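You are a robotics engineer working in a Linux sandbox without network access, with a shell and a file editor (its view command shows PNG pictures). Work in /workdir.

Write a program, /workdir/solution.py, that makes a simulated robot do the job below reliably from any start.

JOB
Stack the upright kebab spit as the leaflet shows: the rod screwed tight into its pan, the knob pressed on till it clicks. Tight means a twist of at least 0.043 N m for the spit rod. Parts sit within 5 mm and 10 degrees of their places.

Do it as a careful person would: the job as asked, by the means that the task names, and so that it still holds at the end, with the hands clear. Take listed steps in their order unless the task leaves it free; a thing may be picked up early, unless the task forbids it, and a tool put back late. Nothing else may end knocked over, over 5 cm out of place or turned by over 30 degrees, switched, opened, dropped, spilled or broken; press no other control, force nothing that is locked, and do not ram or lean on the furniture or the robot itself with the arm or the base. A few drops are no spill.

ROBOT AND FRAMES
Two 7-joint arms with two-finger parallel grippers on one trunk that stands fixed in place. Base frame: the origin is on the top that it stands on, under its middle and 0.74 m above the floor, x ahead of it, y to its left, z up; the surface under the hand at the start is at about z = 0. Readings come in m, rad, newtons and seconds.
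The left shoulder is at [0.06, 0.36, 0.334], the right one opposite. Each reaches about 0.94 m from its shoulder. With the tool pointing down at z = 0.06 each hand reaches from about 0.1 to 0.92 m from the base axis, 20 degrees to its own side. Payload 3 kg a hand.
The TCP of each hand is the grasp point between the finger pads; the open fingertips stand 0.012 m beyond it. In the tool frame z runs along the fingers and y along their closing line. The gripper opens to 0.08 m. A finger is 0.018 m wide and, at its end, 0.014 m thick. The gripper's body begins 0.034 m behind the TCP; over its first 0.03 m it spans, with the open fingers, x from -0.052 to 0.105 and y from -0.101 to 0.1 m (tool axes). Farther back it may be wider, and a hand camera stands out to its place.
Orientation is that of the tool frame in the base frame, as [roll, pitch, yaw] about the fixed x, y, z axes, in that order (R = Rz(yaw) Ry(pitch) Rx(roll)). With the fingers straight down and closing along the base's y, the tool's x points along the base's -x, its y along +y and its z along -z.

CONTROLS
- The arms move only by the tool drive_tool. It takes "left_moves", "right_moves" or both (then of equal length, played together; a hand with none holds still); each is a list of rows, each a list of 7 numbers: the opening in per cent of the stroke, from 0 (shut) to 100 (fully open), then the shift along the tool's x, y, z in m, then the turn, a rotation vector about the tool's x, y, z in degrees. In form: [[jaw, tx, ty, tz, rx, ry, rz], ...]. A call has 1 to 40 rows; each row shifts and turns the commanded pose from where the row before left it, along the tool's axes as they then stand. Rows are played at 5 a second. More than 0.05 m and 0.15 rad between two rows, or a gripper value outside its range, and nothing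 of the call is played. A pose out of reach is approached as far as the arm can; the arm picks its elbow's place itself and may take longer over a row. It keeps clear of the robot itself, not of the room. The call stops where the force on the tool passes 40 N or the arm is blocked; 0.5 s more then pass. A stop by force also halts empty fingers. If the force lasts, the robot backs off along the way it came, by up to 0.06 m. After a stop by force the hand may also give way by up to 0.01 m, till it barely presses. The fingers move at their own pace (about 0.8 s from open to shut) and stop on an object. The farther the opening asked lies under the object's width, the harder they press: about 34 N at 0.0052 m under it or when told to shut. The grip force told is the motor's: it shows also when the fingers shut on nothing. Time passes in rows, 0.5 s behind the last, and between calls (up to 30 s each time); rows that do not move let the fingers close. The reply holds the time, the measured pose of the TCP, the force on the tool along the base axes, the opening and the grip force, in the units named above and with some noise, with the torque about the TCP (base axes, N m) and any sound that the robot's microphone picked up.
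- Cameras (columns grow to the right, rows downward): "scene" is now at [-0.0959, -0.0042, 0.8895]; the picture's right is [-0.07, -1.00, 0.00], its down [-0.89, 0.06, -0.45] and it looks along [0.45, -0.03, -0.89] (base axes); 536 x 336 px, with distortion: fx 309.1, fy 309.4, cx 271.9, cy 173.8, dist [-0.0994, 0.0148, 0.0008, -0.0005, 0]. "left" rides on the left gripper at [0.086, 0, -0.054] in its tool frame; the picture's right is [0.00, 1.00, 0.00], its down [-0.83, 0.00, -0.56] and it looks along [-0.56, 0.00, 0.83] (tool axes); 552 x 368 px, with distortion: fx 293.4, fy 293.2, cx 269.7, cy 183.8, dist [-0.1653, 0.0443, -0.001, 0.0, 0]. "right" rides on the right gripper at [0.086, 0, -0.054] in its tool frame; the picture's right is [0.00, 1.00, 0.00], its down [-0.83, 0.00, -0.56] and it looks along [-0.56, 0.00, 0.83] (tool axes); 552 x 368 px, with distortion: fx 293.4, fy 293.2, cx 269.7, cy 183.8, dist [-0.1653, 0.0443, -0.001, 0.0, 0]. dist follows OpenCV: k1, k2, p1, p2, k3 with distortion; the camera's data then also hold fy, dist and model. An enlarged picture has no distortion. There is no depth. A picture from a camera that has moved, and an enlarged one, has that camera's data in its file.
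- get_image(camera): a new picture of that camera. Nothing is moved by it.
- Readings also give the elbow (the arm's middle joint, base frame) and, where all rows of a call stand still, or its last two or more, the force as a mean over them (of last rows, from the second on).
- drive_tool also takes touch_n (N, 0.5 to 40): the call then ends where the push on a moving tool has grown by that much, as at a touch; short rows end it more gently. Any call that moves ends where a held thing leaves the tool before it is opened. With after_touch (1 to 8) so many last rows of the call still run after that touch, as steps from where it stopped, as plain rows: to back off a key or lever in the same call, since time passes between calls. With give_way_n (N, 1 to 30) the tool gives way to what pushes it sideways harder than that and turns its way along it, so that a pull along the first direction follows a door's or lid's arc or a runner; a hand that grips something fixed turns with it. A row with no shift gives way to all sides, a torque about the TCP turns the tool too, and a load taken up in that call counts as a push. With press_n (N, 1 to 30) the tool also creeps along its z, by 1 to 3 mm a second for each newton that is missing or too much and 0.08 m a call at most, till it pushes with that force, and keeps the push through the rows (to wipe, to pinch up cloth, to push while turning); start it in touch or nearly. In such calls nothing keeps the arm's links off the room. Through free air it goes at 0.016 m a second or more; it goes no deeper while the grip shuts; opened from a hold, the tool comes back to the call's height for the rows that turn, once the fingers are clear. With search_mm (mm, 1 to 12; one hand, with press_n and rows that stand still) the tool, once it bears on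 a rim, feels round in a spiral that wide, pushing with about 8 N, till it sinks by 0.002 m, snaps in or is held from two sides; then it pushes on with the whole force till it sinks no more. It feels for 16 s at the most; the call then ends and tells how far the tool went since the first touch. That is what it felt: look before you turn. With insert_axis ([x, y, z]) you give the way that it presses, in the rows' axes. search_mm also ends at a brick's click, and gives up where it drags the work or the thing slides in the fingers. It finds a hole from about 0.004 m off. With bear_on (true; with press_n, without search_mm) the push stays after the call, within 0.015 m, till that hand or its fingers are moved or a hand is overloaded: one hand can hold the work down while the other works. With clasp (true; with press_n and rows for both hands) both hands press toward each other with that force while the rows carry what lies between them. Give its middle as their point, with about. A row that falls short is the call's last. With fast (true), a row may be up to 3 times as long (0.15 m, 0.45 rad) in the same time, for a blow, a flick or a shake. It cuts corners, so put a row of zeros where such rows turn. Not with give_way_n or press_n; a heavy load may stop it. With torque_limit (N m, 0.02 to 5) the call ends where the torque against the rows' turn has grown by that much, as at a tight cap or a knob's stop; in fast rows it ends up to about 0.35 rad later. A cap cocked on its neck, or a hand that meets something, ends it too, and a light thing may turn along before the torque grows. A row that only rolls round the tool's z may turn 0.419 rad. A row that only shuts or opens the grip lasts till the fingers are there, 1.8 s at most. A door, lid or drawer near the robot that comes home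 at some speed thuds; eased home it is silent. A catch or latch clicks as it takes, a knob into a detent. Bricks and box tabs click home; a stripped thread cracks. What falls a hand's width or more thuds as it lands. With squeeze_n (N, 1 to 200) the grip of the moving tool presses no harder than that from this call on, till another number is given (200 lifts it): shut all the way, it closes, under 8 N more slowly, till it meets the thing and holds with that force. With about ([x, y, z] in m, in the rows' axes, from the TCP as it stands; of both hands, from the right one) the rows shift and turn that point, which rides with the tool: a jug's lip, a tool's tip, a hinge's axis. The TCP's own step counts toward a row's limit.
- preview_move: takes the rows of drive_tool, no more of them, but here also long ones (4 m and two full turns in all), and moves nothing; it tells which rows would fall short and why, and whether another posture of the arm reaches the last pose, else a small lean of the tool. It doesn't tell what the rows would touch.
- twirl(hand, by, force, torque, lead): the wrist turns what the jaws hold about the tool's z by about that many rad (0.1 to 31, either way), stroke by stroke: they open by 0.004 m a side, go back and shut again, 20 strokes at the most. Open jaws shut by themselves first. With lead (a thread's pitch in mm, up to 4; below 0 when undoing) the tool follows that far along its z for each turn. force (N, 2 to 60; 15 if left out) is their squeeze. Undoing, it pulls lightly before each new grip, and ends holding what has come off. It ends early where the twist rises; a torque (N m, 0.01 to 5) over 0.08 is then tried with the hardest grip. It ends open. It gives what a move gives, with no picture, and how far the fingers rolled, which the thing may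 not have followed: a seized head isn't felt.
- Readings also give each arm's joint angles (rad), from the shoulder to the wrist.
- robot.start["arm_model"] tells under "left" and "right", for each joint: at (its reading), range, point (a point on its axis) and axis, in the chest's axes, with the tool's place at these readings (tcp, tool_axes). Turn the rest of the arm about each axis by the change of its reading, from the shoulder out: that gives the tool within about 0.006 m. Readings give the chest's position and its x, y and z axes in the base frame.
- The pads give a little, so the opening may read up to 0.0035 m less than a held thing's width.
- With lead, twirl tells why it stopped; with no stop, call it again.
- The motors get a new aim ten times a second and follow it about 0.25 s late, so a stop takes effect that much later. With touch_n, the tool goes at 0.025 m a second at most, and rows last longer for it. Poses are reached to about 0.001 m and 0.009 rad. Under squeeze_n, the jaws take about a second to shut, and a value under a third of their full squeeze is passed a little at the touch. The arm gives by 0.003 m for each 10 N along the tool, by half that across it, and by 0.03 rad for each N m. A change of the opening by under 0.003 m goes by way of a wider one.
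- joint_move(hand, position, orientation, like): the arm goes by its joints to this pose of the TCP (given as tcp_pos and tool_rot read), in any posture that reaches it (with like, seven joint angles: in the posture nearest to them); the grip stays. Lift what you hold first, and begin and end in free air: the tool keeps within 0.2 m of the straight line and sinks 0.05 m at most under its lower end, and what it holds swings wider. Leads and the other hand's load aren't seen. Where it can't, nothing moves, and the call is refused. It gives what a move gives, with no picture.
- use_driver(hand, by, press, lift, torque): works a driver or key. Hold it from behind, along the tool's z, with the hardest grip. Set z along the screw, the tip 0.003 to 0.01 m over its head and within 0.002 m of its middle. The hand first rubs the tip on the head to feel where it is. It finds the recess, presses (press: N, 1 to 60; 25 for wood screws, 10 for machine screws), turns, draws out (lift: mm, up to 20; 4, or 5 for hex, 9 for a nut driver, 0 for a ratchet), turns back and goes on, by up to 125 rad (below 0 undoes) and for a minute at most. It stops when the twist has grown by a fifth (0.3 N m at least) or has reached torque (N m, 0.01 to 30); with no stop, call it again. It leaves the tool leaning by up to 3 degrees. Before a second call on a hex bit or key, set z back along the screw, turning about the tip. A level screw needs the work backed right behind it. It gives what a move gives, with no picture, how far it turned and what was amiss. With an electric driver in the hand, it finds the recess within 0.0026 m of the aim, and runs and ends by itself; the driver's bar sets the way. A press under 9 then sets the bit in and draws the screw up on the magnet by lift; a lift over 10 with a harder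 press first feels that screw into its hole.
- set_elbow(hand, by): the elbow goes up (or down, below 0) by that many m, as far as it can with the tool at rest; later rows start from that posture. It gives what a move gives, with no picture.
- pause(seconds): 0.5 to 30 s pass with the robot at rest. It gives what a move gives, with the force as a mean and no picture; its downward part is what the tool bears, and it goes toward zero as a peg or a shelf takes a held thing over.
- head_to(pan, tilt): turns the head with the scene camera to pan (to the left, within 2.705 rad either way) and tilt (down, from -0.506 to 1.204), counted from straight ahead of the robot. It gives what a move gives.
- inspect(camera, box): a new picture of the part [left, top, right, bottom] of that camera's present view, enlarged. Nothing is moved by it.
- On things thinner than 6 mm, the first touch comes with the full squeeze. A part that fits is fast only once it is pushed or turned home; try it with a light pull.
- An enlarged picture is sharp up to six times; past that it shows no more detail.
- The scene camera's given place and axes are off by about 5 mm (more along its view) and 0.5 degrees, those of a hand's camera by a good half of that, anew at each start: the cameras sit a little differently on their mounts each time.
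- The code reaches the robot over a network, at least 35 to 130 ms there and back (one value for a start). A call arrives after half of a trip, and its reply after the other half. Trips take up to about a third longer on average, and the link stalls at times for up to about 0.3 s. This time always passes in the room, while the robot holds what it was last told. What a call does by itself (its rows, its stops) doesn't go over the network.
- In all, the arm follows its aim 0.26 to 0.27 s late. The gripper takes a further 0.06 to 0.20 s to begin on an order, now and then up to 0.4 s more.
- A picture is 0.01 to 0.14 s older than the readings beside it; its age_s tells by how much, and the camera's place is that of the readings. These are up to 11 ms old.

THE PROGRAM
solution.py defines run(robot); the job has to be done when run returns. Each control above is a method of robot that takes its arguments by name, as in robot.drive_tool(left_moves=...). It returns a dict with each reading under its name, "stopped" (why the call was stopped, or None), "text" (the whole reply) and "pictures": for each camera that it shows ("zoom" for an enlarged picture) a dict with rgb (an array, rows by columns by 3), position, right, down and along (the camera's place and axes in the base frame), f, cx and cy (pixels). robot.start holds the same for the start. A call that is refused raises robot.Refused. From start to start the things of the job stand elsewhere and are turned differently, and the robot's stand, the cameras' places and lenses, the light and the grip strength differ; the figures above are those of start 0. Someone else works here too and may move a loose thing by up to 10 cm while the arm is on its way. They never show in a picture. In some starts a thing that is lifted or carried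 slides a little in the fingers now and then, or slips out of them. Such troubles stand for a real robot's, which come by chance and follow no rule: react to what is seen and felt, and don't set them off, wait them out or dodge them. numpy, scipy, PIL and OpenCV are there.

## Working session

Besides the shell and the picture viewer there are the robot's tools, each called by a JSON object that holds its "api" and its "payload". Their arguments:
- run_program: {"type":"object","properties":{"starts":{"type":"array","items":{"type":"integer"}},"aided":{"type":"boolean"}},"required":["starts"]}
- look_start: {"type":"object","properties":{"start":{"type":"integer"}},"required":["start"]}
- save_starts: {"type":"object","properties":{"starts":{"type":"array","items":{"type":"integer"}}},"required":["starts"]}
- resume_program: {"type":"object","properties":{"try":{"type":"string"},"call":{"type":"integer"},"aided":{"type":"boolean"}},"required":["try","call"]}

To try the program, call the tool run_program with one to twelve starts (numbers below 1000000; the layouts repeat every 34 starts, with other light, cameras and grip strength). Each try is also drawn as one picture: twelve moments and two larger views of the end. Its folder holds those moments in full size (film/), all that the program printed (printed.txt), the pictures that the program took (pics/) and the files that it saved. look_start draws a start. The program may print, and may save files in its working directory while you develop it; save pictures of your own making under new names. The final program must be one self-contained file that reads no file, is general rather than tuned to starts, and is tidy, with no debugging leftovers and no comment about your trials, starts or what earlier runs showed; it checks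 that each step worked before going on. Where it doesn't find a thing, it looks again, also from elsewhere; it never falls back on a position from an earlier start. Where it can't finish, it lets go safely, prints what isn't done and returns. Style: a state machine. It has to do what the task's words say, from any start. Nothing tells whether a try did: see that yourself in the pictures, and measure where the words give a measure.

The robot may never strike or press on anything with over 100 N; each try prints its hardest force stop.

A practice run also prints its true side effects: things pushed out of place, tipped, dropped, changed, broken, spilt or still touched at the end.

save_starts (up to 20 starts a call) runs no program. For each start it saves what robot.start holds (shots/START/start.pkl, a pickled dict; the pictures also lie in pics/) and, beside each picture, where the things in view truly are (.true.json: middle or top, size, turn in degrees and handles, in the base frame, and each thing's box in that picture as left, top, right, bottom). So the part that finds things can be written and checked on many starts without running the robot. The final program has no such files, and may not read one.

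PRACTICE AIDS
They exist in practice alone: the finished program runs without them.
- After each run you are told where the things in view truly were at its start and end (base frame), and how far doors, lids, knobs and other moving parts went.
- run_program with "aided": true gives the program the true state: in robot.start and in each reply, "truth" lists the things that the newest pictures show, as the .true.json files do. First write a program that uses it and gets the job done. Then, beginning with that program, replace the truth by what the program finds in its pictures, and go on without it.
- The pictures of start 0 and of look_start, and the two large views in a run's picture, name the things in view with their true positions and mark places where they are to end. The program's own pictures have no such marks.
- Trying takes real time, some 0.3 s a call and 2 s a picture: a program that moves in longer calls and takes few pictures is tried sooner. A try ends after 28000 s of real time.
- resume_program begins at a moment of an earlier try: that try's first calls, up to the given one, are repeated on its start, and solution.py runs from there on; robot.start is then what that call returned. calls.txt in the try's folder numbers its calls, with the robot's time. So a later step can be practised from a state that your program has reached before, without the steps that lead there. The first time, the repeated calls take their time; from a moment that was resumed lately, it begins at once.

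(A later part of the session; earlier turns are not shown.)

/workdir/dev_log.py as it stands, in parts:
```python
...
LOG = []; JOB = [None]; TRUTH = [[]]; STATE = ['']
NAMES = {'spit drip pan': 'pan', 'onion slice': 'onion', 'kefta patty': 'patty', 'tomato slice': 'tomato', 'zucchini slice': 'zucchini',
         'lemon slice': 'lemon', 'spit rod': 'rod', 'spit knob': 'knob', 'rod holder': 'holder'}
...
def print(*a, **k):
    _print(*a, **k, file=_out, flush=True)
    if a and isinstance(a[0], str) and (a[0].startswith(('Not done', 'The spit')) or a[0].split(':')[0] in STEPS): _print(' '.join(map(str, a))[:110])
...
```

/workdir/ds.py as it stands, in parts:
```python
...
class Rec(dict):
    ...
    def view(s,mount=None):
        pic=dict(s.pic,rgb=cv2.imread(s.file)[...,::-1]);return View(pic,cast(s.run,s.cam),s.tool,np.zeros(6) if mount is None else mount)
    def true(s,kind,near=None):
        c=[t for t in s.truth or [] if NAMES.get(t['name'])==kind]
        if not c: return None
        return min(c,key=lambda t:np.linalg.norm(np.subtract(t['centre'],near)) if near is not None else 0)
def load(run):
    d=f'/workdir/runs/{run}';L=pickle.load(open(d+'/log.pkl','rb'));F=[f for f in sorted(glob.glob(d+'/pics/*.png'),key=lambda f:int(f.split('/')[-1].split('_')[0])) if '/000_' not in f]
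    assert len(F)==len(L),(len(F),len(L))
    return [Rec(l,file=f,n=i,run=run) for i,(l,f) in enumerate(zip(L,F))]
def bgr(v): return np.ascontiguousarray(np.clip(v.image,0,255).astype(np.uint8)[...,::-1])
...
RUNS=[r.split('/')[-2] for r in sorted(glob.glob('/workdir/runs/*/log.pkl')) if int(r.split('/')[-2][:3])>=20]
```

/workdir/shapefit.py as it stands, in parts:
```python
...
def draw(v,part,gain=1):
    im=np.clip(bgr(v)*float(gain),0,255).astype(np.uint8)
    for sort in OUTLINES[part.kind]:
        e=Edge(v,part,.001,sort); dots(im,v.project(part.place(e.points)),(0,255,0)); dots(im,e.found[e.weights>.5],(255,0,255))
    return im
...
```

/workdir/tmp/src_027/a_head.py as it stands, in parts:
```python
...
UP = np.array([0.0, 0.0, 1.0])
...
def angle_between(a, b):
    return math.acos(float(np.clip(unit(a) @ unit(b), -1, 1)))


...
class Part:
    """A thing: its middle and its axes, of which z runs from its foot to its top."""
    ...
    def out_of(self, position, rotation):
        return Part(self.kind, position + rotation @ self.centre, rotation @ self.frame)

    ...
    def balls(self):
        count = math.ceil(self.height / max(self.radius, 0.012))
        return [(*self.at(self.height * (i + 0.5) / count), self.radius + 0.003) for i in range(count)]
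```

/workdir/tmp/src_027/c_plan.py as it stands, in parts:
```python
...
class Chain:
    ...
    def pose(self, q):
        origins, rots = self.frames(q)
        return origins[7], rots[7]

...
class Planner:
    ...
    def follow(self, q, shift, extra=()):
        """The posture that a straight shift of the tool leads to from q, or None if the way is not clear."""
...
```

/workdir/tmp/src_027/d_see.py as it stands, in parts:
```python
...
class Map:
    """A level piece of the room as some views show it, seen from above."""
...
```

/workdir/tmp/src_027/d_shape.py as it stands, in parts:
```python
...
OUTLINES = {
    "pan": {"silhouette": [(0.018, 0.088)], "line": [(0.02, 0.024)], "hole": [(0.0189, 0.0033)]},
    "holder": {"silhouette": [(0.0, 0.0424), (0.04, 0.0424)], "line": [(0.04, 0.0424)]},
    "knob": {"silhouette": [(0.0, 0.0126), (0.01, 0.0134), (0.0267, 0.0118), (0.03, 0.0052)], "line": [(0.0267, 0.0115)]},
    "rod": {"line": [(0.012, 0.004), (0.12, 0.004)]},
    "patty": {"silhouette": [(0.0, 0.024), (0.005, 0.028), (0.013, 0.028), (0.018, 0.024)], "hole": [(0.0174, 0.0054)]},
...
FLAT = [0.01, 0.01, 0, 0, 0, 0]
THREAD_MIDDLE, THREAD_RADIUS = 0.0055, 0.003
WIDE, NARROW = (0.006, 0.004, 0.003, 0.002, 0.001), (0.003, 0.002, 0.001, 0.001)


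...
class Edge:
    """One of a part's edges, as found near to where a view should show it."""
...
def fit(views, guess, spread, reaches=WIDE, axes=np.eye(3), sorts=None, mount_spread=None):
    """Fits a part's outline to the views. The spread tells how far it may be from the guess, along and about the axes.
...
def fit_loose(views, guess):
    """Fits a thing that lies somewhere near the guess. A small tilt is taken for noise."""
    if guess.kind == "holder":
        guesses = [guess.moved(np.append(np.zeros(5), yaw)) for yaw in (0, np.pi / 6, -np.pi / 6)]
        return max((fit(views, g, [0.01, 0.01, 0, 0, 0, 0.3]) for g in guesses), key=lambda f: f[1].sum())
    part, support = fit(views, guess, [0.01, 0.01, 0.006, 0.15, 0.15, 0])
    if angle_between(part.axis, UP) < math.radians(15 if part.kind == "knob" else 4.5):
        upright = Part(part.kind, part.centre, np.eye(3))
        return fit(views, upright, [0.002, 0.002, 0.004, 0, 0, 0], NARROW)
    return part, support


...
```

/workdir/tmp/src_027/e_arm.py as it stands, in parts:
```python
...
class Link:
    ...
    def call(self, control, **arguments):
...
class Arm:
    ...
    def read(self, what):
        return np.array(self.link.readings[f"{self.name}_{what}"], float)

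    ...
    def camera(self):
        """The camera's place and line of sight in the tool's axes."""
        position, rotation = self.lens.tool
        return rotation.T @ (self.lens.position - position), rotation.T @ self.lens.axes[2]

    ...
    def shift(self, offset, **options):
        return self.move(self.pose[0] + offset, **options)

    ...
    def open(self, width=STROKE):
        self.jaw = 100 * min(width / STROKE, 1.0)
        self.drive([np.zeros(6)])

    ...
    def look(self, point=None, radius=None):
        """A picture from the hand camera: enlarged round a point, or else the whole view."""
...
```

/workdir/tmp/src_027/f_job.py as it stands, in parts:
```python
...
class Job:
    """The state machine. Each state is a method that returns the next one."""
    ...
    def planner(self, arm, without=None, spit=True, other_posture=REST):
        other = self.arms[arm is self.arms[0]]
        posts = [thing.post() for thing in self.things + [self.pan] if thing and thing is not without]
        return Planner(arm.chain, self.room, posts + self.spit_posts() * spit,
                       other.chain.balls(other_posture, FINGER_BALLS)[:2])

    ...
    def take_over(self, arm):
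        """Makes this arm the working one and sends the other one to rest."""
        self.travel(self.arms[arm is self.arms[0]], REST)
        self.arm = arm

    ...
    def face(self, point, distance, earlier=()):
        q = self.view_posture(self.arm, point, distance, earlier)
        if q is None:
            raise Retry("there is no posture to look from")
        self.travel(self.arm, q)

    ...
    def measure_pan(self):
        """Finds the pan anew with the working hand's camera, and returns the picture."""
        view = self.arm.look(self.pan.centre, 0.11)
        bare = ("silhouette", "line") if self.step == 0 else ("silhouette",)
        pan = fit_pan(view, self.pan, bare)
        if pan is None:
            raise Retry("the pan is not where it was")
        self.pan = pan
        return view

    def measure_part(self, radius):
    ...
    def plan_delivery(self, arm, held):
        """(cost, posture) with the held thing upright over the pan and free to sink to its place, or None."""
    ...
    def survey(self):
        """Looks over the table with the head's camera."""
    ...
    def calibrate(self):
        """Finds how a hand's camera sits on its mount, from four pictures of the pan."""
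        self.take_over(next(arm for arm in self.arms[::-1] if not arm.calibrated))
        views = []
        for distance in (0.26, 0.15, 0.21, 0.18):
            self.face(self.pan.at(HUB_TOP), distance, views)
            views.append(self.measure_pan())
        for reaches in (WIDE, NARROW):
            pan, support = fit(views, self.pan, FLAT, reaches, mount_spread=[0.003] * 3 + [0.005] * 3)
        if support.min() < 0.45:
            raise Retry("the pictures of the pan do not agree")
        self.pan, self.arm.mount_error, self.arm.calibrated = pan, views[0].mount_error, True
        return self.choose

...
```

```bash
cd /workdir && python3 - <<'EOF'
def sub(path, old, new, n=1):
    s=open(path).read(); assert s.count(old)==n,(path,old,s.count(old)); open(path,'w').write(s.replace(old,new))
J='src/f_job.py'
sub(J,'''            views.append(self.measure_pan())
        for reaches in (WIDE, NARROW):
            pan, support = fit(views, self.pan, FLAT, reaches, mount_spread=[0.003] * 3 + [0.005] * 3)
''','''            views.append(self.arm.look(self.pan.centre, 0.12))
        pan, support = fit(views, self.pan, FLAT, WIDEST, mount_spread=[0.003] * 3 + [0.005] * 3)
''')
sub(J,'''        """Finds the pan anew with the working hand's camera, and returns the picture."""''','''        """Finds the pan anew with the working hand's camera."""''')
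sub(J,'''        self.pan = pan
        return view
''','''        self.pan = pan
''')
sub('src/d_shape.py','''WIDE, NARROW = (0.006, 0.004, 0.003, 0.002, 0.001), (0.003, 0.002, 0.001, 0.001)
''','''NARROW = (0.003, 0.002, 0.001, 0.001)
WIDE = (0.006, 0.004, 0.003, 0.002, 0.001)
WIDEST = (0.02, 0.014, 0.009, *WIDE, 0.001)
''')
EOF
cat > t37.py <<'EOF'
exec(open('shapefit.py').read())
R=load('027_start44'); ims=[]
for kind in ('rod','lemon'):
    G=[r for r in R if r.kind==kind and r.state in('examine','grasp')]; V=[r.view(r.mount) for r in G]; k={'rod':'holder'}.get(kind,kind)
    t=G[0].true(k)['centre']; p,s=fit_loose(V,Part(k,np.array(t),np.eye(3))); print(s,p.centre-t,p.axis,[[round(Edge(v,p,.001,so).support(p),2) for so in OUTLINES[k]] for v in V])
    ims+=[cv2.resize(draw(v,p),(480,320)) for v in V]
cv2.imwrite('tmp/a.png',np.vstack([np.hstack(ims[:3]),np.hstack(ims[3:])]))
EOF
python3 t37.py; grep -B6 -A3 "out of reach" runs/027_start45/log.txt | cut -c1-420
```

```text
[0.8127 0.4606 0.8516] [-0.0007  0.0004  0.    ] [0. 0. 1.] [[0.87, 0.77], [0.37, 0.54], [0.77, 0.93]]
[0.7567 0.7589 0.8038] [-0.0004  0.0008  0.001 ] [0. 0. 1.] [[0.64, 0.68, 0.95], [0.66, 0.76, 0.86], [0.77, 0.76, 0.89]]
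320s verify patty left pics=30 cpu=1.8
      fit_loose patty [0.295  0.4134 0.0094] tilt 0.0 s=[0.82 0.89] err [-0.   0.4  0.4] tilt 0
  HOVER patty left lean=0 cost=3.5 z=0.0150
      fit_loose patty [0.2948 0.4134 0.0094] tilt 0.0 s=[0.82 0.88 0.86] err [-0.2  0.4  0.4] tilt 0
    REFUSED carry joint_move was refused: it found no way there; nothing moved [0.345371102526696, 0.3700793591503877, 0.10624050182022698]
    REFUSED carry joint_move was refused: it found no way there; nothing moved [0.345371102526696, 0.3700793591503877, 0.10624050182022698]
    [carry] drive_tool t=353.6 p=[0.337  0.3808 0.1004] F=[-0.3 -0.5  0.4] w=0.0542 foot=0.0863 [-54.2 271.3]  ["left hand out of reach, approached as far as the arm can: row 2 (row 2: the arm would meet the robot's body; short by 0.004 m and 0.035 rad)"]
    REFUSED carry joint_move was refused: it found no way there; nothing moved [0.47926106419616943, 0.22718386285183745, 0.18532593485789509]
      fit_pan carry d=[0.2 0. ] s=[0.91] err [0.1 0.6 0. ] tilt 0
      fit_held d=[ 0.1 -0.4  0.3] tip=[-1.3  0.3] s=[0.83] err [-0.9  0.5 -0.1] tilt 0
```

View /workdir/tmp/a.png

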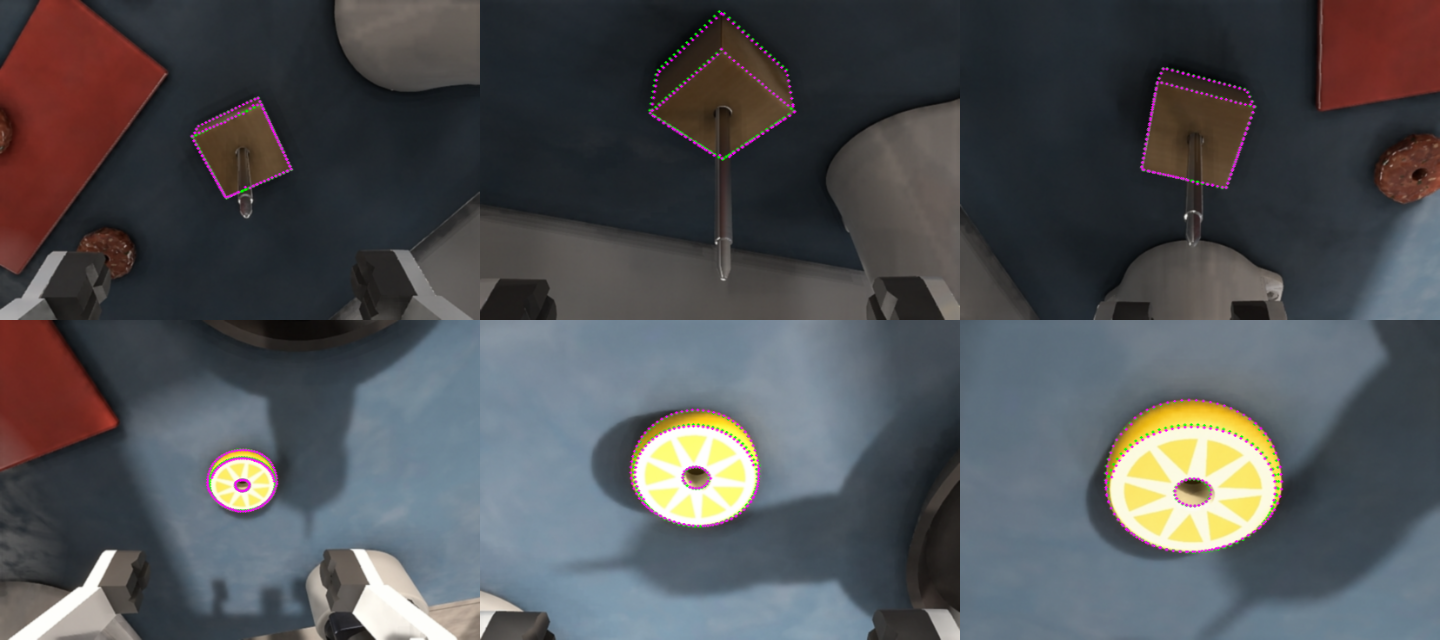

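```bash
cd /workdir && python3 - <<'EOF'
def sub(path, old, new, n=1):
    s=open(path).read(); assert s.count(old)==n,(path,old,s.count(old)); open(path,'w').write(s.replace(old,new))
sub('src/d_shape.py','''    part, support = fit(views, guess, [0.01, 0.01, 0.006, 0.15, 0.15, 0])
    if angle_between(part.axis, UP) < math.radians(15 if part.kind == "knob" else 4.5):
        upright = Part(part.kind, part.centre, np.eye(3))
        return fit(views, upright, [0.002, 0.002, 0.004, 0, 0, 0], NARROW)
    return part, support
''','''    tilted, support = fit(views, guess, [0.01, 0.01, 0.006, 0.15, 0.15, 0])
    upright = fit(views, Part(guess.kind, tilted.centre, np.eye(3)), [0.002, 0.002, 0.004, 0, 0, 0], NARROW)
    slight = angle_between(tilted.axis, UP) < math.radians(15 if guess.kind == "knob" else 4.5)
    return upright if slight or upright[1].mean() > support.mean() else (tilted, support)
''')
EOF
cat > dev_drop.py <<'EOF'


# ---- development: drop things on purpose and record how they lie
def _drop(self):
    rng = np.random.default_rng(int(abs(self.pan.centre[0]) * 1e6) + self.step)
    arm = self.arm; plan = self.plan_delivery(arm, self.held); kind = self.kind
    f = rng.uniform(0, .8); p0 = arm.pose[0]; p1 = arm.chain.pose(plan[1])[0]
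    d = (p1 - p0) * f; d = d * min(1, .12 / np.linalg.norm(d)); d[2] = max(d[2], 0)
    if self.planner(arm).follow(arm.posture, d, self.held.balls()) is not None: arm.shift(d)
    at = self.held.out_of(*arm.pose).centre
    arm.open(); self.held = None; self.way_out = None
    self.link.call('pause', seconds=4)
    self.things += [Part('holder', at * [1, 1, 0] + [0, 0, .05], np.eye(3))]
    self.survey()
    c = [t for t in LOG[-1]['truth'] + TRUTH[0] + sum((l['truth'] for l in LOG[-12:]), []) if NAMES.get(t['name']) == kind]
    t = min(c, key=lambda t: np.linalg.norm(np.subtract(t['centre'], at)[:2])) if c else None
    print('DROPPED', kind, at, t and (t['centre'], t['tilt']))
    if t and kind in ('rod', 'knob'):
        STATE[0] = 'lying'; c = np.array(t['centre']); views = []
        self.take_over(self.arms[int(c[1] < 0)])
        for _ in range(2):
            self.face(c, .22 if kind == 'rod' else .18, views); views.append(self.arm.look(c, .11 if kind == 'rod' else .05))
    order = [0, 1, 2, 7, 8]
    if self.step == 8: return None
    self.step = order[order.index(self.step) + 1]
    return self.choose
Job.carry = _drop
EOF
./build.sh dev_log.py dev_drop.py; python3 - <<'EOF'
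exec(open('/workdir/ds.py').read())
print([t for t in load('027_start41')[1].truth][:1]); print(load('027_start41')[0].true('rod'))
EOF
```

```text
1550 solution.py
[{'name': 'spit drip pan', 'centre': [0.287, -0.045, 0.01], 'size': [0.175, 0.175, 0.02], 'yaw': 160.0, 'tilt': 0, 'foot_top_z': [0.0, 0.02]}]
{'name': 'spit rod', 'centre': [0.314, 0.339, 0.075], 'size': [0.008, 0.008, 0.138], 'yaw': -99.0, 'tilt': 0, 'foot_top_z': [0.006, 0.144]}
```

{"api": "run_program", "payload": {"starts": [49,50,51,52,53,68], "aided": true}}

```text
start 49: the program ran to its end; ended at 292 s after 181 calls; force stops 0; side effects: none; picture: runs/028_start49/film.png
truly, at the start (base frame, m): spit drip pan middle [0.28, 0.039, 0.01], turned -8.0 degrees; onion slice middle [0.376, -0.292, 0.013], turned 99.0 degrees; kefta patty middle [0.123, 0.18, 0.009], turned 90.0 degrees; tomato slice middle [0.467, -0.159, 0.006], turned 33.0 degrees; kefta patty middle [0.37, 0.282, 0.017], turned -36.0 degrees; zucchini slice middle [0.147, -0.21, 0.007], turned 118.0 degrees; kefta patty middle [0.5, 0.351, 0.014], turned -74.0 degrees; lemon slice middle [0.127, -0.088, 0.006], turned 73.0 degrees; spit rod middle [0.298, 0.417, 0.075], turned -111.0 degrees; spit knob middle [0.44, -0.009, 0.015], turned 158.0 degrees; leaflet middle [0.619, 0.06, 0.133], turned -90.0 degrees; rod holder middle [0.298, 0.417, 0.02], turned -111.0 degrees; meat board middle [0.37, 0.28, 0.004], turned -90.0 degrees
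truly, at the end (base frame, m): spit drip pan middle [0.28, 0.039, 0.01], turned -8.0 degrees; onion slice middle [0.362, -0.247, 0.015], turned 99.0 degrees; kefta patty middle [0.172, 0.138, 0.009], turned 91.0 degrees; tomato slice middle [0.467, -0.16, 0.006], turned 32.0 degrees; kefta patty middle [0.37, 0.282, 0.017], turned -36.0 degrees; zucchini slice middle [0.147, -0.21, 0.007], turned 118.0 degrees; kefta patty middle [0.5, 0.351, 0.014], turned -74.0 degrees; lemon slice middle [0.164, -0.064, 0.006], turned 73.0 degrees; spit rod middle [0.216, 0.302, 0.01], turned -95.0 degrees; spit knob middle [0.474, -0.118, 0.013], turned -110.0 degrees; leaflet middle [0.619, 0.06, 0.133], turned -90.0 degrees; vegetable board middle [0.305, -0.2, 0.004], turned -80.0 degrees; meat board middle [0.37, 0.28, 0.004], turned -90.0 degrees; lamb kebab middle [0.335, -0.388, 0.017], turned -2.0 degrees; lamb kebab middle [0.335, -0.441, 0.017], turned -1.0 degrees
truly, parts that move: second left window sash turns from 0 (shut) to 80 (open) degrees: 0 at the start, 0 to 0 on the way, 0 at the end

start 50: the program ran to its end; ended at 288 s after 164 calls; force stops 0; side effects: none; picture: runs/028_start50/film.png
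truly, at the start (base frame, m): spit drip pan middle [0.299, 0.016, 0.01], turned -78.0 degrees; onion slice middle [0.368, -0.355, 0.007], turned 117.0 degrees; kefta patty middle [0.296, 0.395, 0.009], turned -159.0 degrees; tomato slice middle [0.457, 0.076, 0.006], turned -48.0 degrees; kefta patty middle [0.577, 0.346, 0.009], turned -146.0 degrees; zucchini slice middle [0.456, -0.015, 0.007], turned -46.0 degrees; kefta patty middle [0.406, 0.456, 0.009], turned 112.0 degrees; lemon slice middle [0.396, -0.184, 0.014], turned 86.0 degrees; spit rod middle [0.391, 0.347, 0.075], turned -100.0 degrees; spit knob middle [0.455, -0.317, 0.015], turned 56.0 degrees; leaflet middle [0.619, 0.01, 0.133], turned -90.0 degrees; meat board middle [0.37, 0.23, 0.004], turned -90.0 degrees; rod holder middle [0.391, 0.347, 0.02], turned -100.0 degrees; vegetable board middle [0.311, -0.211, 0.004], turned -89.0 degrees
truly, at the end (base frame, m): spit drip pan middle [0.299, 0.016, 0.01], turned -78.0 degrees; onion slice middle [0.347, -0.242, 0.015], turned 117.0 degrees; kefta patty middle [0.304, 0.334, 0.015], turned -160.0 degrees; tomato slice middle [0.457, 0.076, 0.006], turned -48.0 degrees; kefta patty middle [0.577, 0.346, 0.009], turned -146.0 degrees; zucchini slice middle [0.456, -0.015, 0.007], turned -46.0 degrees; kefta patty middle [0.406, 0.456, 0.009], turned 112.0 degrees; lemon slice middle [0.394, -0.18, 0.014], turned 85.0 degrees; spit rod middle [0.315, 0.32, 0.004], turned 62.0 degrees; spit knob middle [0.487, -0.262, 0.013], turned -130.0 degrees; vegetable board middle [0.311, -0.211, 0.004], turned -89.0 degrees; lamb kebab middle [0.335, -0.439, 0.017], turned -2.0 degrees; skewer rest middle [0.505, -0.52, 0.031], turned -90.0 degrees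; skewer rest middle [0.545, -0.52, 0.031], turned -90.0 degrees; slotted block middle [0.525, -0.52, 0.009], turned -90.0 degrees; lamb kebab middle [0.335, -0.492, 0.017], turned -1.0 degrees
truly, parts that move: second left window sash turns from 0 (shut) to 80 (open) degrees: 0 at the start, 0 to 0 on the way, 0 at the end; window sash turns from 0 (shut) to 80 (open) degrees: 0 at the start, 0 to 0 on the way, 0 at the end

start 51: the program ran to its end; ended at 303 s after 167 calls; force stops 0; side effects: none; picture: runs/028_start51/film.png
truly, at the start (base frame, m): spit drip pan middle [0.364, 0.011, 0.01], turned -2.0 degrees; onion slice middle [0.275, -0.149, 0.007], turned 41.0 degrees; kefta patty middle [0.217, 0.205, 0.014], turned 45.0 degrees; tomato slice middle [0.344, -0.351, 0.014], turned 52.0 degrees; kefta patty middle [0.55, 0.266, 0.009], turned 133.0 degrees; zucchini slice middle [0.431, -0.249, 0.015], turned 42.0 degrees; kefta patty middle [0.408, 0.177, 0.017], turned 136.0 degrees; lemon slice middle [0.18, -0.29, 0.006], turned -120.0 degrees; spit rod middle [0.349, 0.31, 0.075], turned -82.0 degrees; spit knob middle [0.136, -0.13, 0.015], turned -117.0 degrees; leaflet middle [0.619, -0.04, 0.133], turned -90.0 degrees; rod holder middle [0.349, 0.31, 0.02], turned -82.0 degrees; meat board middle [0.37, 0.18, 0.004], turned -90.0 degrees
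truly, at the end (base frame, m): spit drip pan middle [0.364, 0.011, 0.01], turned -2.0 degrees; onion slice middle [0.278, -0.143, 0.007], turned 42.0 degrees; kefta patty middle [0.277, 0.115, 0.015], turned 43.0 degrees; tomato slice middle [0.344, -0.351, 0.014], turned 52.0 degrees; kefta patty middle [0.55, 0.266, 0.009], turned 133.0 degrees; kefta patty middle [0.408, 0.177, 0.017], turned 136.0 degrees; lemon slice middle [0.246, -0.202, 0.006], turned -118.0 degrees; spit rod middle [0.351, 0.233, 0.03], turned -39.0 degrees; spit knob middle [0.201, -0.09, 0.015], turned -117.0 degrees; vegetable board middle [0.372, -0.315, 0.004], turned -94.0 degrees; meat board middle [0.37, 0.18, 0.004], turned -90.0 degrees; window sash middle [0.217, 0.653, 0.775], turned to 0.0 degrees (shut 0.0, open 80.0); leaflet middle [0.619, -0.04, 0.133], turned -90.0 degrees; rod holder middle [0.349, 0.31, 0.02], turned -82.0 degrees; lamb kebab middle [0.335, -0.489, 0.017], turned -2.0 degrees
truly, parts that move: window sash turns from 0 (shut) to 80 (open) degrees: 0 at the start, 0 to 0 on the way, 0 at the end; second left window sash turns from 0 (shut) to 80 (open) degrees: 0 at the start, 0 to 0 on the way, 0 at the end

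start 52: the program ran to its end; ended at 291 s after 171 calls; force stops 0; side effects: none; picture: runs/028_start52/film.png
truly, at the start (base frame, m): spit drip pan middle [0.3, 0.002, 0.01], turned -92.0 degrees; onion slice middle [0.323, -0.172, 0.014], turned -34.0 degrees; kefta patty middle [0.379, 0.181, 0.017], turned 128.0 degrees; tomato slice middle [0.093, -0.112, 0.006], turned -35.0 degrees; kefta patty middle [0.483, 0.332, 0.009], turned -109.0 degrees; zucchini slice middle [0.247, -0.324, 0.015], turned -89.0 degrees; kefta patty middle [0.134, 0.211, 0.009], turned 164.0 degrees; lemon slice middle [0.524, -0.302, 0.006], turned -106.0 degrees; spit rod middle [0.361, 0.317, 0.075], turned -83.0 degrees; spit knob middle [0.17, -0.044, 0.015], turned 58.0 degrees; leaflet middle [0.619, -0.04, 0.133], turned -90.0 degrees; rod holder middle [0.361, 0.317, 0.02], turned -83.0 degrees; meat board middle [0.364, 0.177, 0.004], turned -91.0 degrees
truly, at the end (base frame, m): spit drip pan middle [0.3, 0.002, 0.01], turned -92.0 degrees; onion slice middle [0.322, -0.166, 0.013], turned -35.0 degrees; kefta patty middle [0.379, 0.181, 0.017], turned 128.0 degrees; tomato slice middle [0.093, -0.112, 0.006], turned -35.0 degrees; kefta patty middle [0.483, 0.332, 0.009], turned -109.0 degrees; kefta patty middle [0.134, 0.211, 0.009], turned 164.0 degrees; lemon slice middle [0.524, -0.304, 0.006], turned -106.0 degrees; spit rod middle [0.363, 0.262, 0.008], turned 119.0 degrees; spit knob middle [0.175, -0.042, 0.015], turned 58.0 degrees; vegetable board middle [0.34, -0.27, 0.004], turned -90.0 degrees; meat board middle [0.364, 0.177, 0.004], turned -91.0 degrees; window sash middle [0.217, 0.653, 0.775], turned to 0.0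 degrees (shut 0.0, open 80.0); rod holder middle [0.361, 0.317, 0.02], turned -83.0 degrees
truly, parts that move: window sash turns from 0 (shut) to 80 (open) degrees: 0 at the start, 0 to 0 on the way, 0 at the end; second left window sash turns from 0 (shut) to 80 (open) degrees: 0 at the start, 0 to 0 on the way, 0 at the end

start 53: the program ran to its end; ended at 319 s after 184 calls; force stops 0; side effects: none; picture: runs/028_start53/film.png
truly, at the start (base frame, m): spit drip pan middle [0.357, -0.024, 0.01], turned -91.0 degrees; onion slice middle [0.312, -0.301, 0.015], turned -67.0 degrees; kefta patty middle [0.557, 0.286, 0.009], turned 21.0 degrees; tomato slice middle [0.26, -0.196, 0.014], turned 33.0 degrees; kefta patty middle [0.231, 0.128, 0.017], turned -174.0 degrees; zucchini slice middle [0.541, -0.358, 0.007], turned -166.0 degrees; kefta patty middle [0.177, 0.22, 0.014], turned -160.0 degrees; lemon slice middle [0.449, -0.189, 0.011], turned -156.0 degrees; spit rod middle [0.3, 0.31, 0.075], turned -74.0 degrees; spit knob middle [0.496, -0.295, 0.015], turned -85.0 degrees; leaflet middle [0.625, -0.062, 0.133], turned -89.0 degrees; rod holder middle [0.3, 0.31, 0.02], turned -74.0 degrees; meat board middle [0.328, 0.171, 0.004], turned -82.0 degrees
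truly, at the end (base frame, m): spit drip pan middle [0.357, -0.024, 0.01], turned -91.0 degrees; onion slice middle [0.325, -0.217, 0.015], turned -67.0 degrees; kefta patty middle [0.557, 0.286, 0.009], turned 21.0 degrees; tomato slice middle [0.26, -0.196, 0.014], turned 33.0 degrees; kefta patty middle [0.231, 0.128, 0.017], turned -175.0 degrees; zucchini slice middle [0.541, -0.358, 0.007], turned -166.0 degrees; kefta patty middle [0.243, 0.134, 0.035], turned -164.0 degrees; lemon slice middle [0.41, -0.115, 0.015], turned -142.0 degrees; spit rod middle [0.284, 0.237, 0.01], turned -149.0 degrees; spit knob middle [0.445, -0.196, 0.015], turned -85.0 degrees; vegetable board middle [0.322, -0.251, 0.004], turned -101.0 degrees; leaflet middle [0.625, -0.062, 0.133], turned -89.0 degrees; lamb kebab middle [0.335, -0.488, 0.017], turned -2.0 degrees; meat board middle [0.328, 0.171, 0.004], turned -82.0 degrees; window sash middle [0.217, 0.653, 0.775], turned to 0.0 degrees (shut 0.0, open 80.0); lamb kebab middle [0.335, -0.541, 0.017], turned -1.0 degrees
truly, parts that move: window sash turns from 0 (shut) to 80 (open) degrees: 0 at the start, 0 to 0 on the way, 0 at the end; second left window sash turns from 0 (shut) to 80 (open) degrees: 0 at the start, 0 to 0 on the way, 0 at the end

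start 68: the program ran to its end; ended at 327 s after 204 calls; force stops 0; side effects: none; picture: runs/028_start68/film.png
truly, at the start (base frame, m): spit drip pan middle [0.264, -0.046, 0.01], turned 101.0 degrees; onion slice middle [0.494, -0.321, 0.007], turned -35.0 degrees; kefta patty middle [0.222, 0.302, 0.009], turned 115.0 degrees; tomato slice middle [0.236, -0.327, 0.014], turned -103.0 degrees; kefta patty middle [0.455, 0.171, 0.017], turned -129.0 degrees; zucchini slice middle [0.365, -0.398, 0.007], turned 1.0 degrees; kefta patty middle [0.428, 0.024, 0.009], turned 38.0 degrees; lemon slice middle [0.367, -0.321, 0.014], turned -180.0 degrees; spit rod middle [0.411, 0.33, 0.075], turned -111.0 degrees; spit knob middle [0.423, -0.142, 0.015], turned -31.0 degrees; leaflet middle [0.619, -0.04, 0.133], turned -90.0 degrees; rod holder middle [0.411, 0.33, 0.02], turned -111.0 degrees; meat board middle [0.35, 0.169, 0.004], turned -102.0 degrees; vegetable board middle [0.32, -0.282, 0.004], turned -85.0 degrees
truly, at the end (base frame, m): spit drip pan middle [0.264, -0.046, 0.01], turned 101.0 degrees; onion slice middle [0.441, -0.258, 0.007], turned -35.0 degrees; kefta patty middle [0.222, 0.302, 0.009], turned 115.0 degrees; tomato slice middle [0.236, -0.327, 0.014], turned -103.0 degrees; kefta patty middle [0.455, 0.171, 0.017], turned -129.0 degrees; zucchini slice middle [0.365, -0.398, 0.007], turned 1.0 degrees; kefta patty middle [0.41, 0.01, 0.009], turned 38.0 degrees; lemon slice middle [0.338, -0.24, 0.014], turned -180.0 degrees; spit rod middle [0.426, 0.319, 0.044], turned -31.0 degrees; spit knob middle [0.408, -0.136, 0.015], turned -37.0 degrees; vegetable board middle [0.32, -0.282, 0.004], turned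 -85.0 degrees; leaflet middle [0.619, -0.04, 0.133], turned -90.0 degrees; meat board middle [0.35, 0.169, 0.004], turned -102.0 degrees; lamb kebab middle [0.335, -0.488, 0.017], turned -2.0 degrees; window sash middle [0.217, 0.653, 0.775], turned to 0.0 degrees (shut 0.0, open 80.0); lamb kebab middle [0.335, -0.541, 0.017], turned -1.0 degrees
truly, parts that move: window sash turns from 0 (shut) to 80 (open) degrees: 0 at the start, 0 to 0 on the way, 0 at the end; second left window sash turns from 0 (shut) to 80 (open) degrees: 0 at the start, 0 to 0 on the way, 0 at the end
knob: the fingers did not close on it
```

```bash
cd /workdir && grep -h "DROPPED\|did not" runs/028*/log.txt | cut -c1-120; grep -B12 "did not close" runs/028_start68/log.txt | cut -c1-200; cat > t38.py <<'EOF'
exec(open('shapefit.py').read())
ims=[]
for run in [r for r in RUNS if r[:3]=='028']:
    R=load(run); ims+=[cv2.resize(bgr(r.view(r.mount)),(384,256)) for r in R if r.state=='lying' and r.kind=='rod']
cv2.imwrite('tmp/a.png',np.vstack([np.hstack(ims[i:i+4]) for i in range(0,len(ims)-3,4)]))
EOF
python3 t38.py
```

```text
DROPPED rod [0.2895 0.2935 0.1445] ([0.216, 0.302, 0.01], 96)
DROPPED onion [ 0.3623 -0.2519  0.0985] ([0.362, -0.247, 0.015], 0)
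DROPPED patty [0.1714 0.1378 0.1157] ([0.172, 0.138, 0.009], 0)
DROPPED lemon [ 0.164  -0.0629  0.1052] ([0.164, -0.064, 0.006], 0)
DROPPED knob [ 0.4394 -0.007   0.0852] ([0.44, -0.009, 0.015], 0)
DROPPED rod [0.3787 0.3002 0.1443] ([0.391, 0.347, 0.075], 0)
DROPPED onion [ 0.3465 -0.2422  0.1124] ([0.347, -0.242, 0.015], 0)
DROPPED patty [0.3007 0.3283 0.0971] ([0.304, 0.334, 0.015], 14)
DROPPED lemon [ 0.3943 -0.1799  0.0891] ([0.394, -0.18, 0.014], 0)
DROPPED knob [ 0.4066 -0.2121  0.1217] ([0.487, -0.262, 0.013], 90)
DROPPED rod [0.3542 0.1915 0.1459] ([0.351, 0.233, 0.03], 73)
DROPPED onion [ 0.2771 -0.1445  0.0785] ([0.277, -0.145, 0.007], 0)
DROPPED patty [0.2749 0.1215 0.1319] ([0.277, 0.115, 0.015], 13)
DROPPED lemon [ 0.254  -0.1917  0.1134] ([0.246, -0.202, 0.006], 0)
DROPPED knob [ 0.2013 -0.0902  0.1188] ([0.201, -0.09, 0.015], 0)
DROPPED rod [0.3384 0.1995 0.1442] ([0.363, 0.262, 0.008], 95)
DROPPED onion [ 0.3227 -0.164   0.0849] ([0.322, -0.166, 0.013], 13)
DROPPED patty [0.3784 0.1811 0.0876] ([0.379, 0.181, 0.017], 0)
DROPPED lemon [ 0.524  -0.304   0.0763] ([0.524, -0.304, 0.006], 0)
DROPPED knob [ 0.176  -0.0415  0.0927] ([0.175, -0.042, 0.015], 0)
DROPPED rod [0.3206 0.1904 0.1429] ([0.284, 0.237, 0.01], 96)
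DROPPED onion [ 0.3243 -0.2177  0.1183] ([0.325, -0.217, 0.015], 0)
DROPPED patty [0.2386 0.1372 0.1205] ([0.243, 0.134, 0.035], 0)
DROPPED lemon [ 0.4084 -0.104   0.1406] ([0.41, -0.115, 0.015], 24)
DROPPED knob [ 0.4459 -0.1956  0.1278] ([0.445, -0.196, 0.015], 0)
DROPPED rod [0.3991 0.3052 0.1447] ([0.411, 0.33, 0.075], 0)
DROPPED onion [ 0.4414 -0.2576  0.1048] ([0.441, -0.258, 0.007], 0)
DROPPED patty [0.4025 0.0115 0.0975] ([0.41, 0.01, 0.009], 0)
DROPPED lemon [ 0.3375 -0.2399  0.1181] ([0.338, -0.24, 0.014], 0)
knob: the fingers did not close on it
DROPPED knob [ 0.4077 -0.1364  0.1089] ([0.408, -0.136, 0.015], 0)
189s survey patty right pics=47 cpu=2.4
DROPPED patty [0.4025 0.0115 0.0975] ([0.41, 0.01, 0.009], 0)
      fit_loose lemon [ 0.3665 -0.3213  0.0144] tilt 0.0 s=[0.83 0.83] err [-0.5 -0.3  0.4] tilt 0
  HOVER lemon left lean=0 cost=1.6 z=0.0150
      fit_loose lemon [ 0.3665 -0.3213  0.0144] tilt 0.0 s=[0.83 0.84 0.85] err [-0.5 -0.3  0.4] tilt 0
    [grasp] drive_tool t=220.9 p=[ 0.3367 -0.2403  0.1257] F=[ 0.4  0.2 -0.1] w=0.0797 foot=0.1121 [  73.7 -193.3]  ['heard: thud']
  THINGS lem 1.20 [ 0.34 -0.24] oni 1.20 [ 0.44 -0.25] zuc 1.14 [ 0.37 -0.4 ] tom 1.12 [ 0.24 -0.33] kno 1.00 [ 0.43 -0.14] pat 0.97 [0.41 0.01] pat 0.96 [0.22 0.3 ] pat 0.95 [0.46 0.17] hol 0.85 [0.4
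232s survey lemon left pics=57 cpu=2.7
DROPPED lemon [ 0.3375 -0.2399  0.1181] ([0.338, -0.24, 0.014], 0)
      fit_loose knob [ 0.4226 -0.1425  0.0157] tilt 0.0 s=[0.86 0.78] err [-0.4 -0.5  0.7] tilt 0
  HOVER knob left lean=0 cost=1.3 z=0.0190
      fit_loose knob [ 0.4226 -0.1425  0.0156] tilt 0.0 s=[0.86 0.77 0.77] err [-0.4 -0.5  0.6] tilt 0
knob: the fingers did not close on it
```

View /workdir/tmp/a.png

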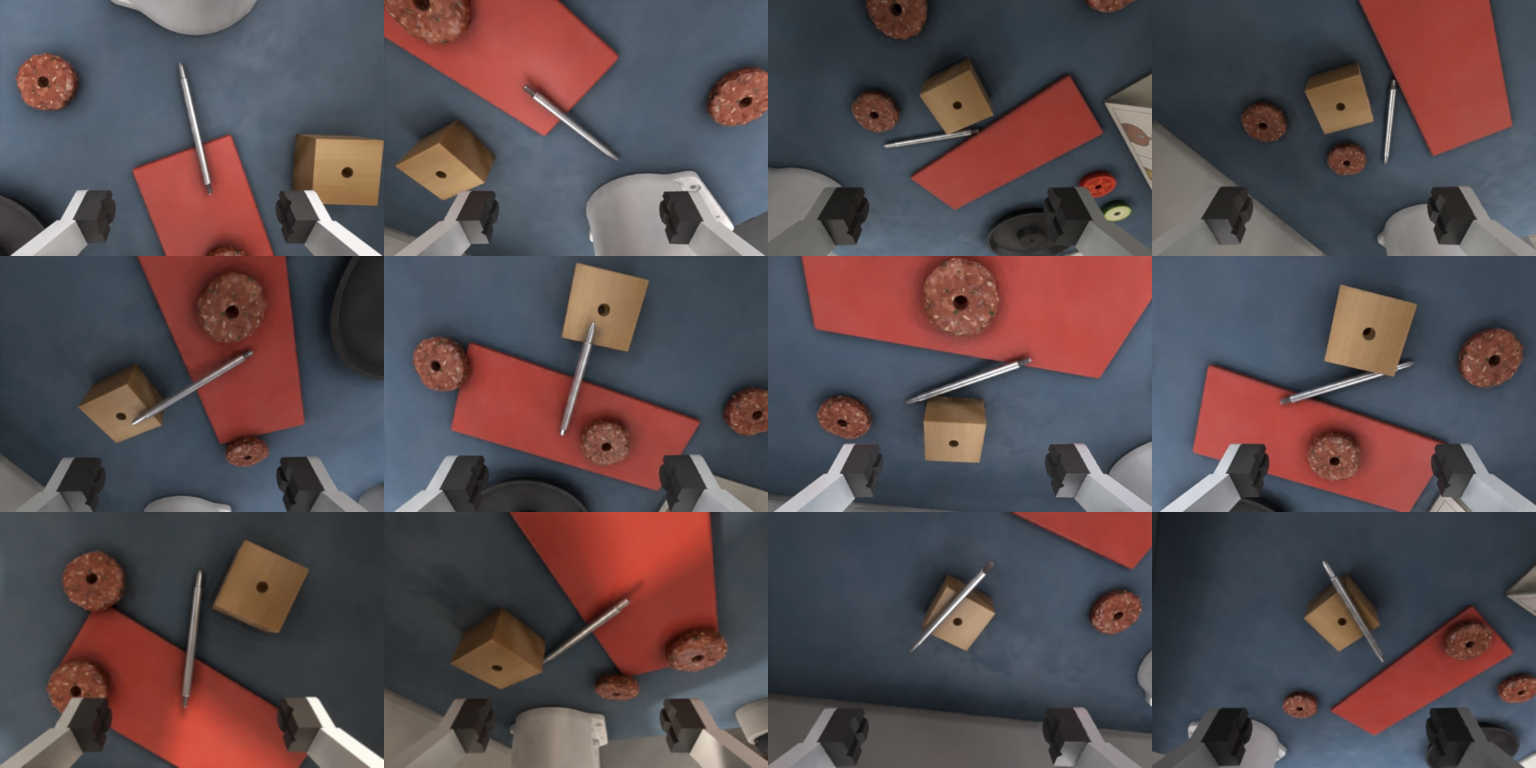

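```bash
cd /workdir && grep -A12 "did not close" runs/028_start68/log.txt | cut -c1-250; python3 - <<'EOF'
exec(open('/workdir/shapefit.py').read())
R=load('028_start68'); ims=[]
for r in R:
    if r.kind=='knob' and r.state in('examine','grasp'): print(r.n,r.state,r.true('knob')['centre'],r.true('knob')['tilt'],r.tool[0],r.width)
print(sorted({tuple(r.true('knob')['centre']) for r in R if r.true('knob')}))
EOF
grep -n "" runs/028_start68/calls.txt | tail -45 | head -22 | cut -c1-200
```

```text
knob: the fingers did not close on it
260s recover knob left pics=60 cpu=0.0
  THINGS lem 1.20 [ 0.34 -0.24] oni 1.20 [ 0.44 -0.25] zuc 1.13 [ 0.36 -0.4 ] tom 1.12 [ 0.24 -0.33] kno 0.99 [ 0.49 -0.18] pat 0.98 [0.41 0.01] pat 0.96 [0.22 0.3 ] pat 0.95 [0.46 0.17] hol 0.86 [0.41 0.33]
265s survey knob left pics=67 cpu=2.9
      fit_loose knob [ 0.4816 -0.1832  0.0152] tilt 0.0 s=[0.79 0.77] err [-0.4 -0.2  0.2] tilt 0
  HOVER knob left lean=27 cost=4.5 z=0.0185
      fit_loose knob [ 0.4815 -0.1833  0.0152] tilt 0.0 s=[0.77 0.77 0.79] err [-0.5 -0.3  0.2] tilt 0
  THINGS lem 1.20 [ 0.34 -0.24] oni 1.20 [ 0.44 -0.25] zuc 1.13 [ 0.37 -0.4 ] tom 1.12 [ 0.24 -0.33] kno 0.99 [ 0.41 -0.14] pat 0.98 [0.41 0.01] pat 0.97 [0.22 0.3 ] pat 0.95 [0.46 0.17] hol 0.85 [0.41 0.33]
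314s survey knob left pics=77 cpu=3.1
DROPPED knob [ 0.4077 -0.1364  0.1089] ([0.408, -0.136, 0.015], 0)
57 examine [0.423, -0.142, 0.015] 0 [ 0.4211 -0.129   0.1105] 0.0797
58 examine [0.423, -0.142, 0.015] 0 [ 0.4102 -0.1481  0.11  ] 0.0797
59 grasp [0.423, -0.142, 0.015] 0 [ 0.4222 -0.1427  0.09  ] 0.0419
67 examine [0.482, -0.183, 0.015] 0 [ 0.4961 -0.1707  0.1098] 0.0422
68 examine [0.482, -0.183, 0.015] 0 [ 0.4651 -0.1921  0.1099] 0.0422
69 grasp [0.482, -0.183, 0.015] 0 [ 0.453  -0.1656  0.0808] 0.0422
[(0.408, -0.136, 0.015), (0.423, -0.142, 0.015), (0.482, -0.183, 0.015)]
160:160 261.9 s joint_move
161:161 263.7 s joint_move
162:162 264.7 s head_to
163:163 264.8 s get_image
164:164 264.8 s inspect
165:165 264.9 s inspect
166:166 265.0 s inspect
167:167 265.0 s inspect
168:168 265.1 s inspect
169:169 265.1 s inspect
170:170 271.6 s joint_move
171:171 273.1 s joint_move
172:172 274.5 s joint_move
173:173 274.6 s inspect
174:174 277.9 s joint_move
175:175 280.8 s joint_move
176:176 280.8 s inspect
177:177 285.2 s joint_move
178:178 288.5 s joint_move
179:179 289.3 s drive_tool
180:180 289.3 s inspect
181:181 293.0 s drive_tool
```

```bash
cd /workdir && cat > t39.py <<'EOF'
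exec(open('shapefit.py').read())
rows=[];heads=[];kn=[]
for run in [r for r in RUNS if r[:3]=='028']:
    R=load(run); L=[r for r in R if r.state=='lying' and r.kind=='rod']
    t=L[0].true('rod') or L[1].true('rod'); print(run,t)
    y=math.radians(t['yaw']); c=np.array(t['centre'])
    S=[r.view() for r in R[:L[0].n] if r.state=='survey' and r.control=='inspect'][-6:]
    m=Map(S,c[:2]-.13,c[:2]+.13,.008); heads.append(cv2.resize(np.clip(m.colours,0,255).astype(np.uint8)[...,::-1],(250,250),interpolation=cv2.INTER_CUBIC))
    K=[r for r in R if r.state=='lying' and r.kind=='knob']
    if run[-2:] in('49','50'): print([r.true('knob') for r in K]); kn+=[cv2.resize(bgr(r.view()),(375,250)) for r in K]
    if run[-2:] in ('49','51','52','68'): rows.append(cv2.imread(L[0].file))
a=[cv2.resize(rows[0][70:300,190:370],(375,479),interpolation=cv2.INTER_CUBIC),cv2.resize(rows[1][60:290,180:360],(375,479),interpolation=cv2.INTER_CUBIC),cv2.resize(rows[2][60:316,190:390],(375,479),interpolation=cv2.INTER_CUBIC),cv2.resize(rows[3][50:255,190:350],(375,479),interpolation=cv2.INTER_CUBIC)]
cv2.imwrite('tmp/a.png',np.vstack([np.hstack(heads),np.hstack(a),np.hstack(kn)]))
EOF
python3 t39.py
```

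```text
028_start49 {'name': 'spit rod', 'centre': [0.216, 0.302, 0.01], 'size': [0.008, 0.008, 0.138], 'yaw': -95.0, 'tilt': 96, 'foot_top_z': [-0.003, 0.022]}
[{'name': 'spit knob', 'centre': [0.474, -0.118, 0.013], 'size': [0.027, 0.026, 0.03], 'yaw': -110.0, 'tilt': 89, 'foot_top_z': [0.0, 0.027]}, {'name': 'spit knob', 'centre': [0.474, -0.118, 0.013], 'size': [0.027, 0.026, 0.03], 'yaw': -110.0, 'tilt': 89, 'foot_top_z': [0.0, 0.027]}]
028_start50 {'name': 'spit rod', 'centre': [0.314, 0.319, 0.004], 'size': [0.008, 0.008, 0.138], 'yaw': 62.0, 'tilt': 90, 'foot_top_z': [-0.001, 0.009]}
[{'name': 'spit knob', 'centre': [0.487, -0.262, 0.013], 'size': [0.027, 0.026, 0.03], 'yaw': -130.0, 'tilt': 90, 'foot_top_z': [-0.005, 0.031]}, {'name': 'spit knob', 'centre': [0.487, -0.262, 0.013], 'size': [0.027, 0.026, 0.03], 'yaw': -130.0, 'tilt': 90, 'foot_top_z': [-0.005, 0.031]}]
028_start51 {'name': 'spit rod', 'centre': [0.351, 0.233, 0.03], 'size': [0.008, 0.008, 0.138], 'yaw': -39.0, 'tilt': 73, 'foot_top_z': [0.006, 0.054]}
028_start52 {'name': 'spit rod', 'centre': [0.363, 0.262, 0.008], 'size': [0.008, 0.008, 0.138], 'yaw': 119.0, 'tilt': 95, 'foot_top_z': [-0.003, 0.019]}
028_start53 {'name': 'spit rod', 'centre': [0.284, 0.237, 0.01], 'size': [0.008, 0.008, 0.138], 'yaw': -149.0, 'tilt': 96, 'foot_top_z': [-0.003, 0.022]}
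028_start68 {'name': 'spit rod', 'centre': [0.426, 0.319, 0.044], 'size': [0.008, 0.008, 0.138], 'yaw': -31.0, 'tilt': 90, 'foot_top_z': [0.039, 0.049]}
```

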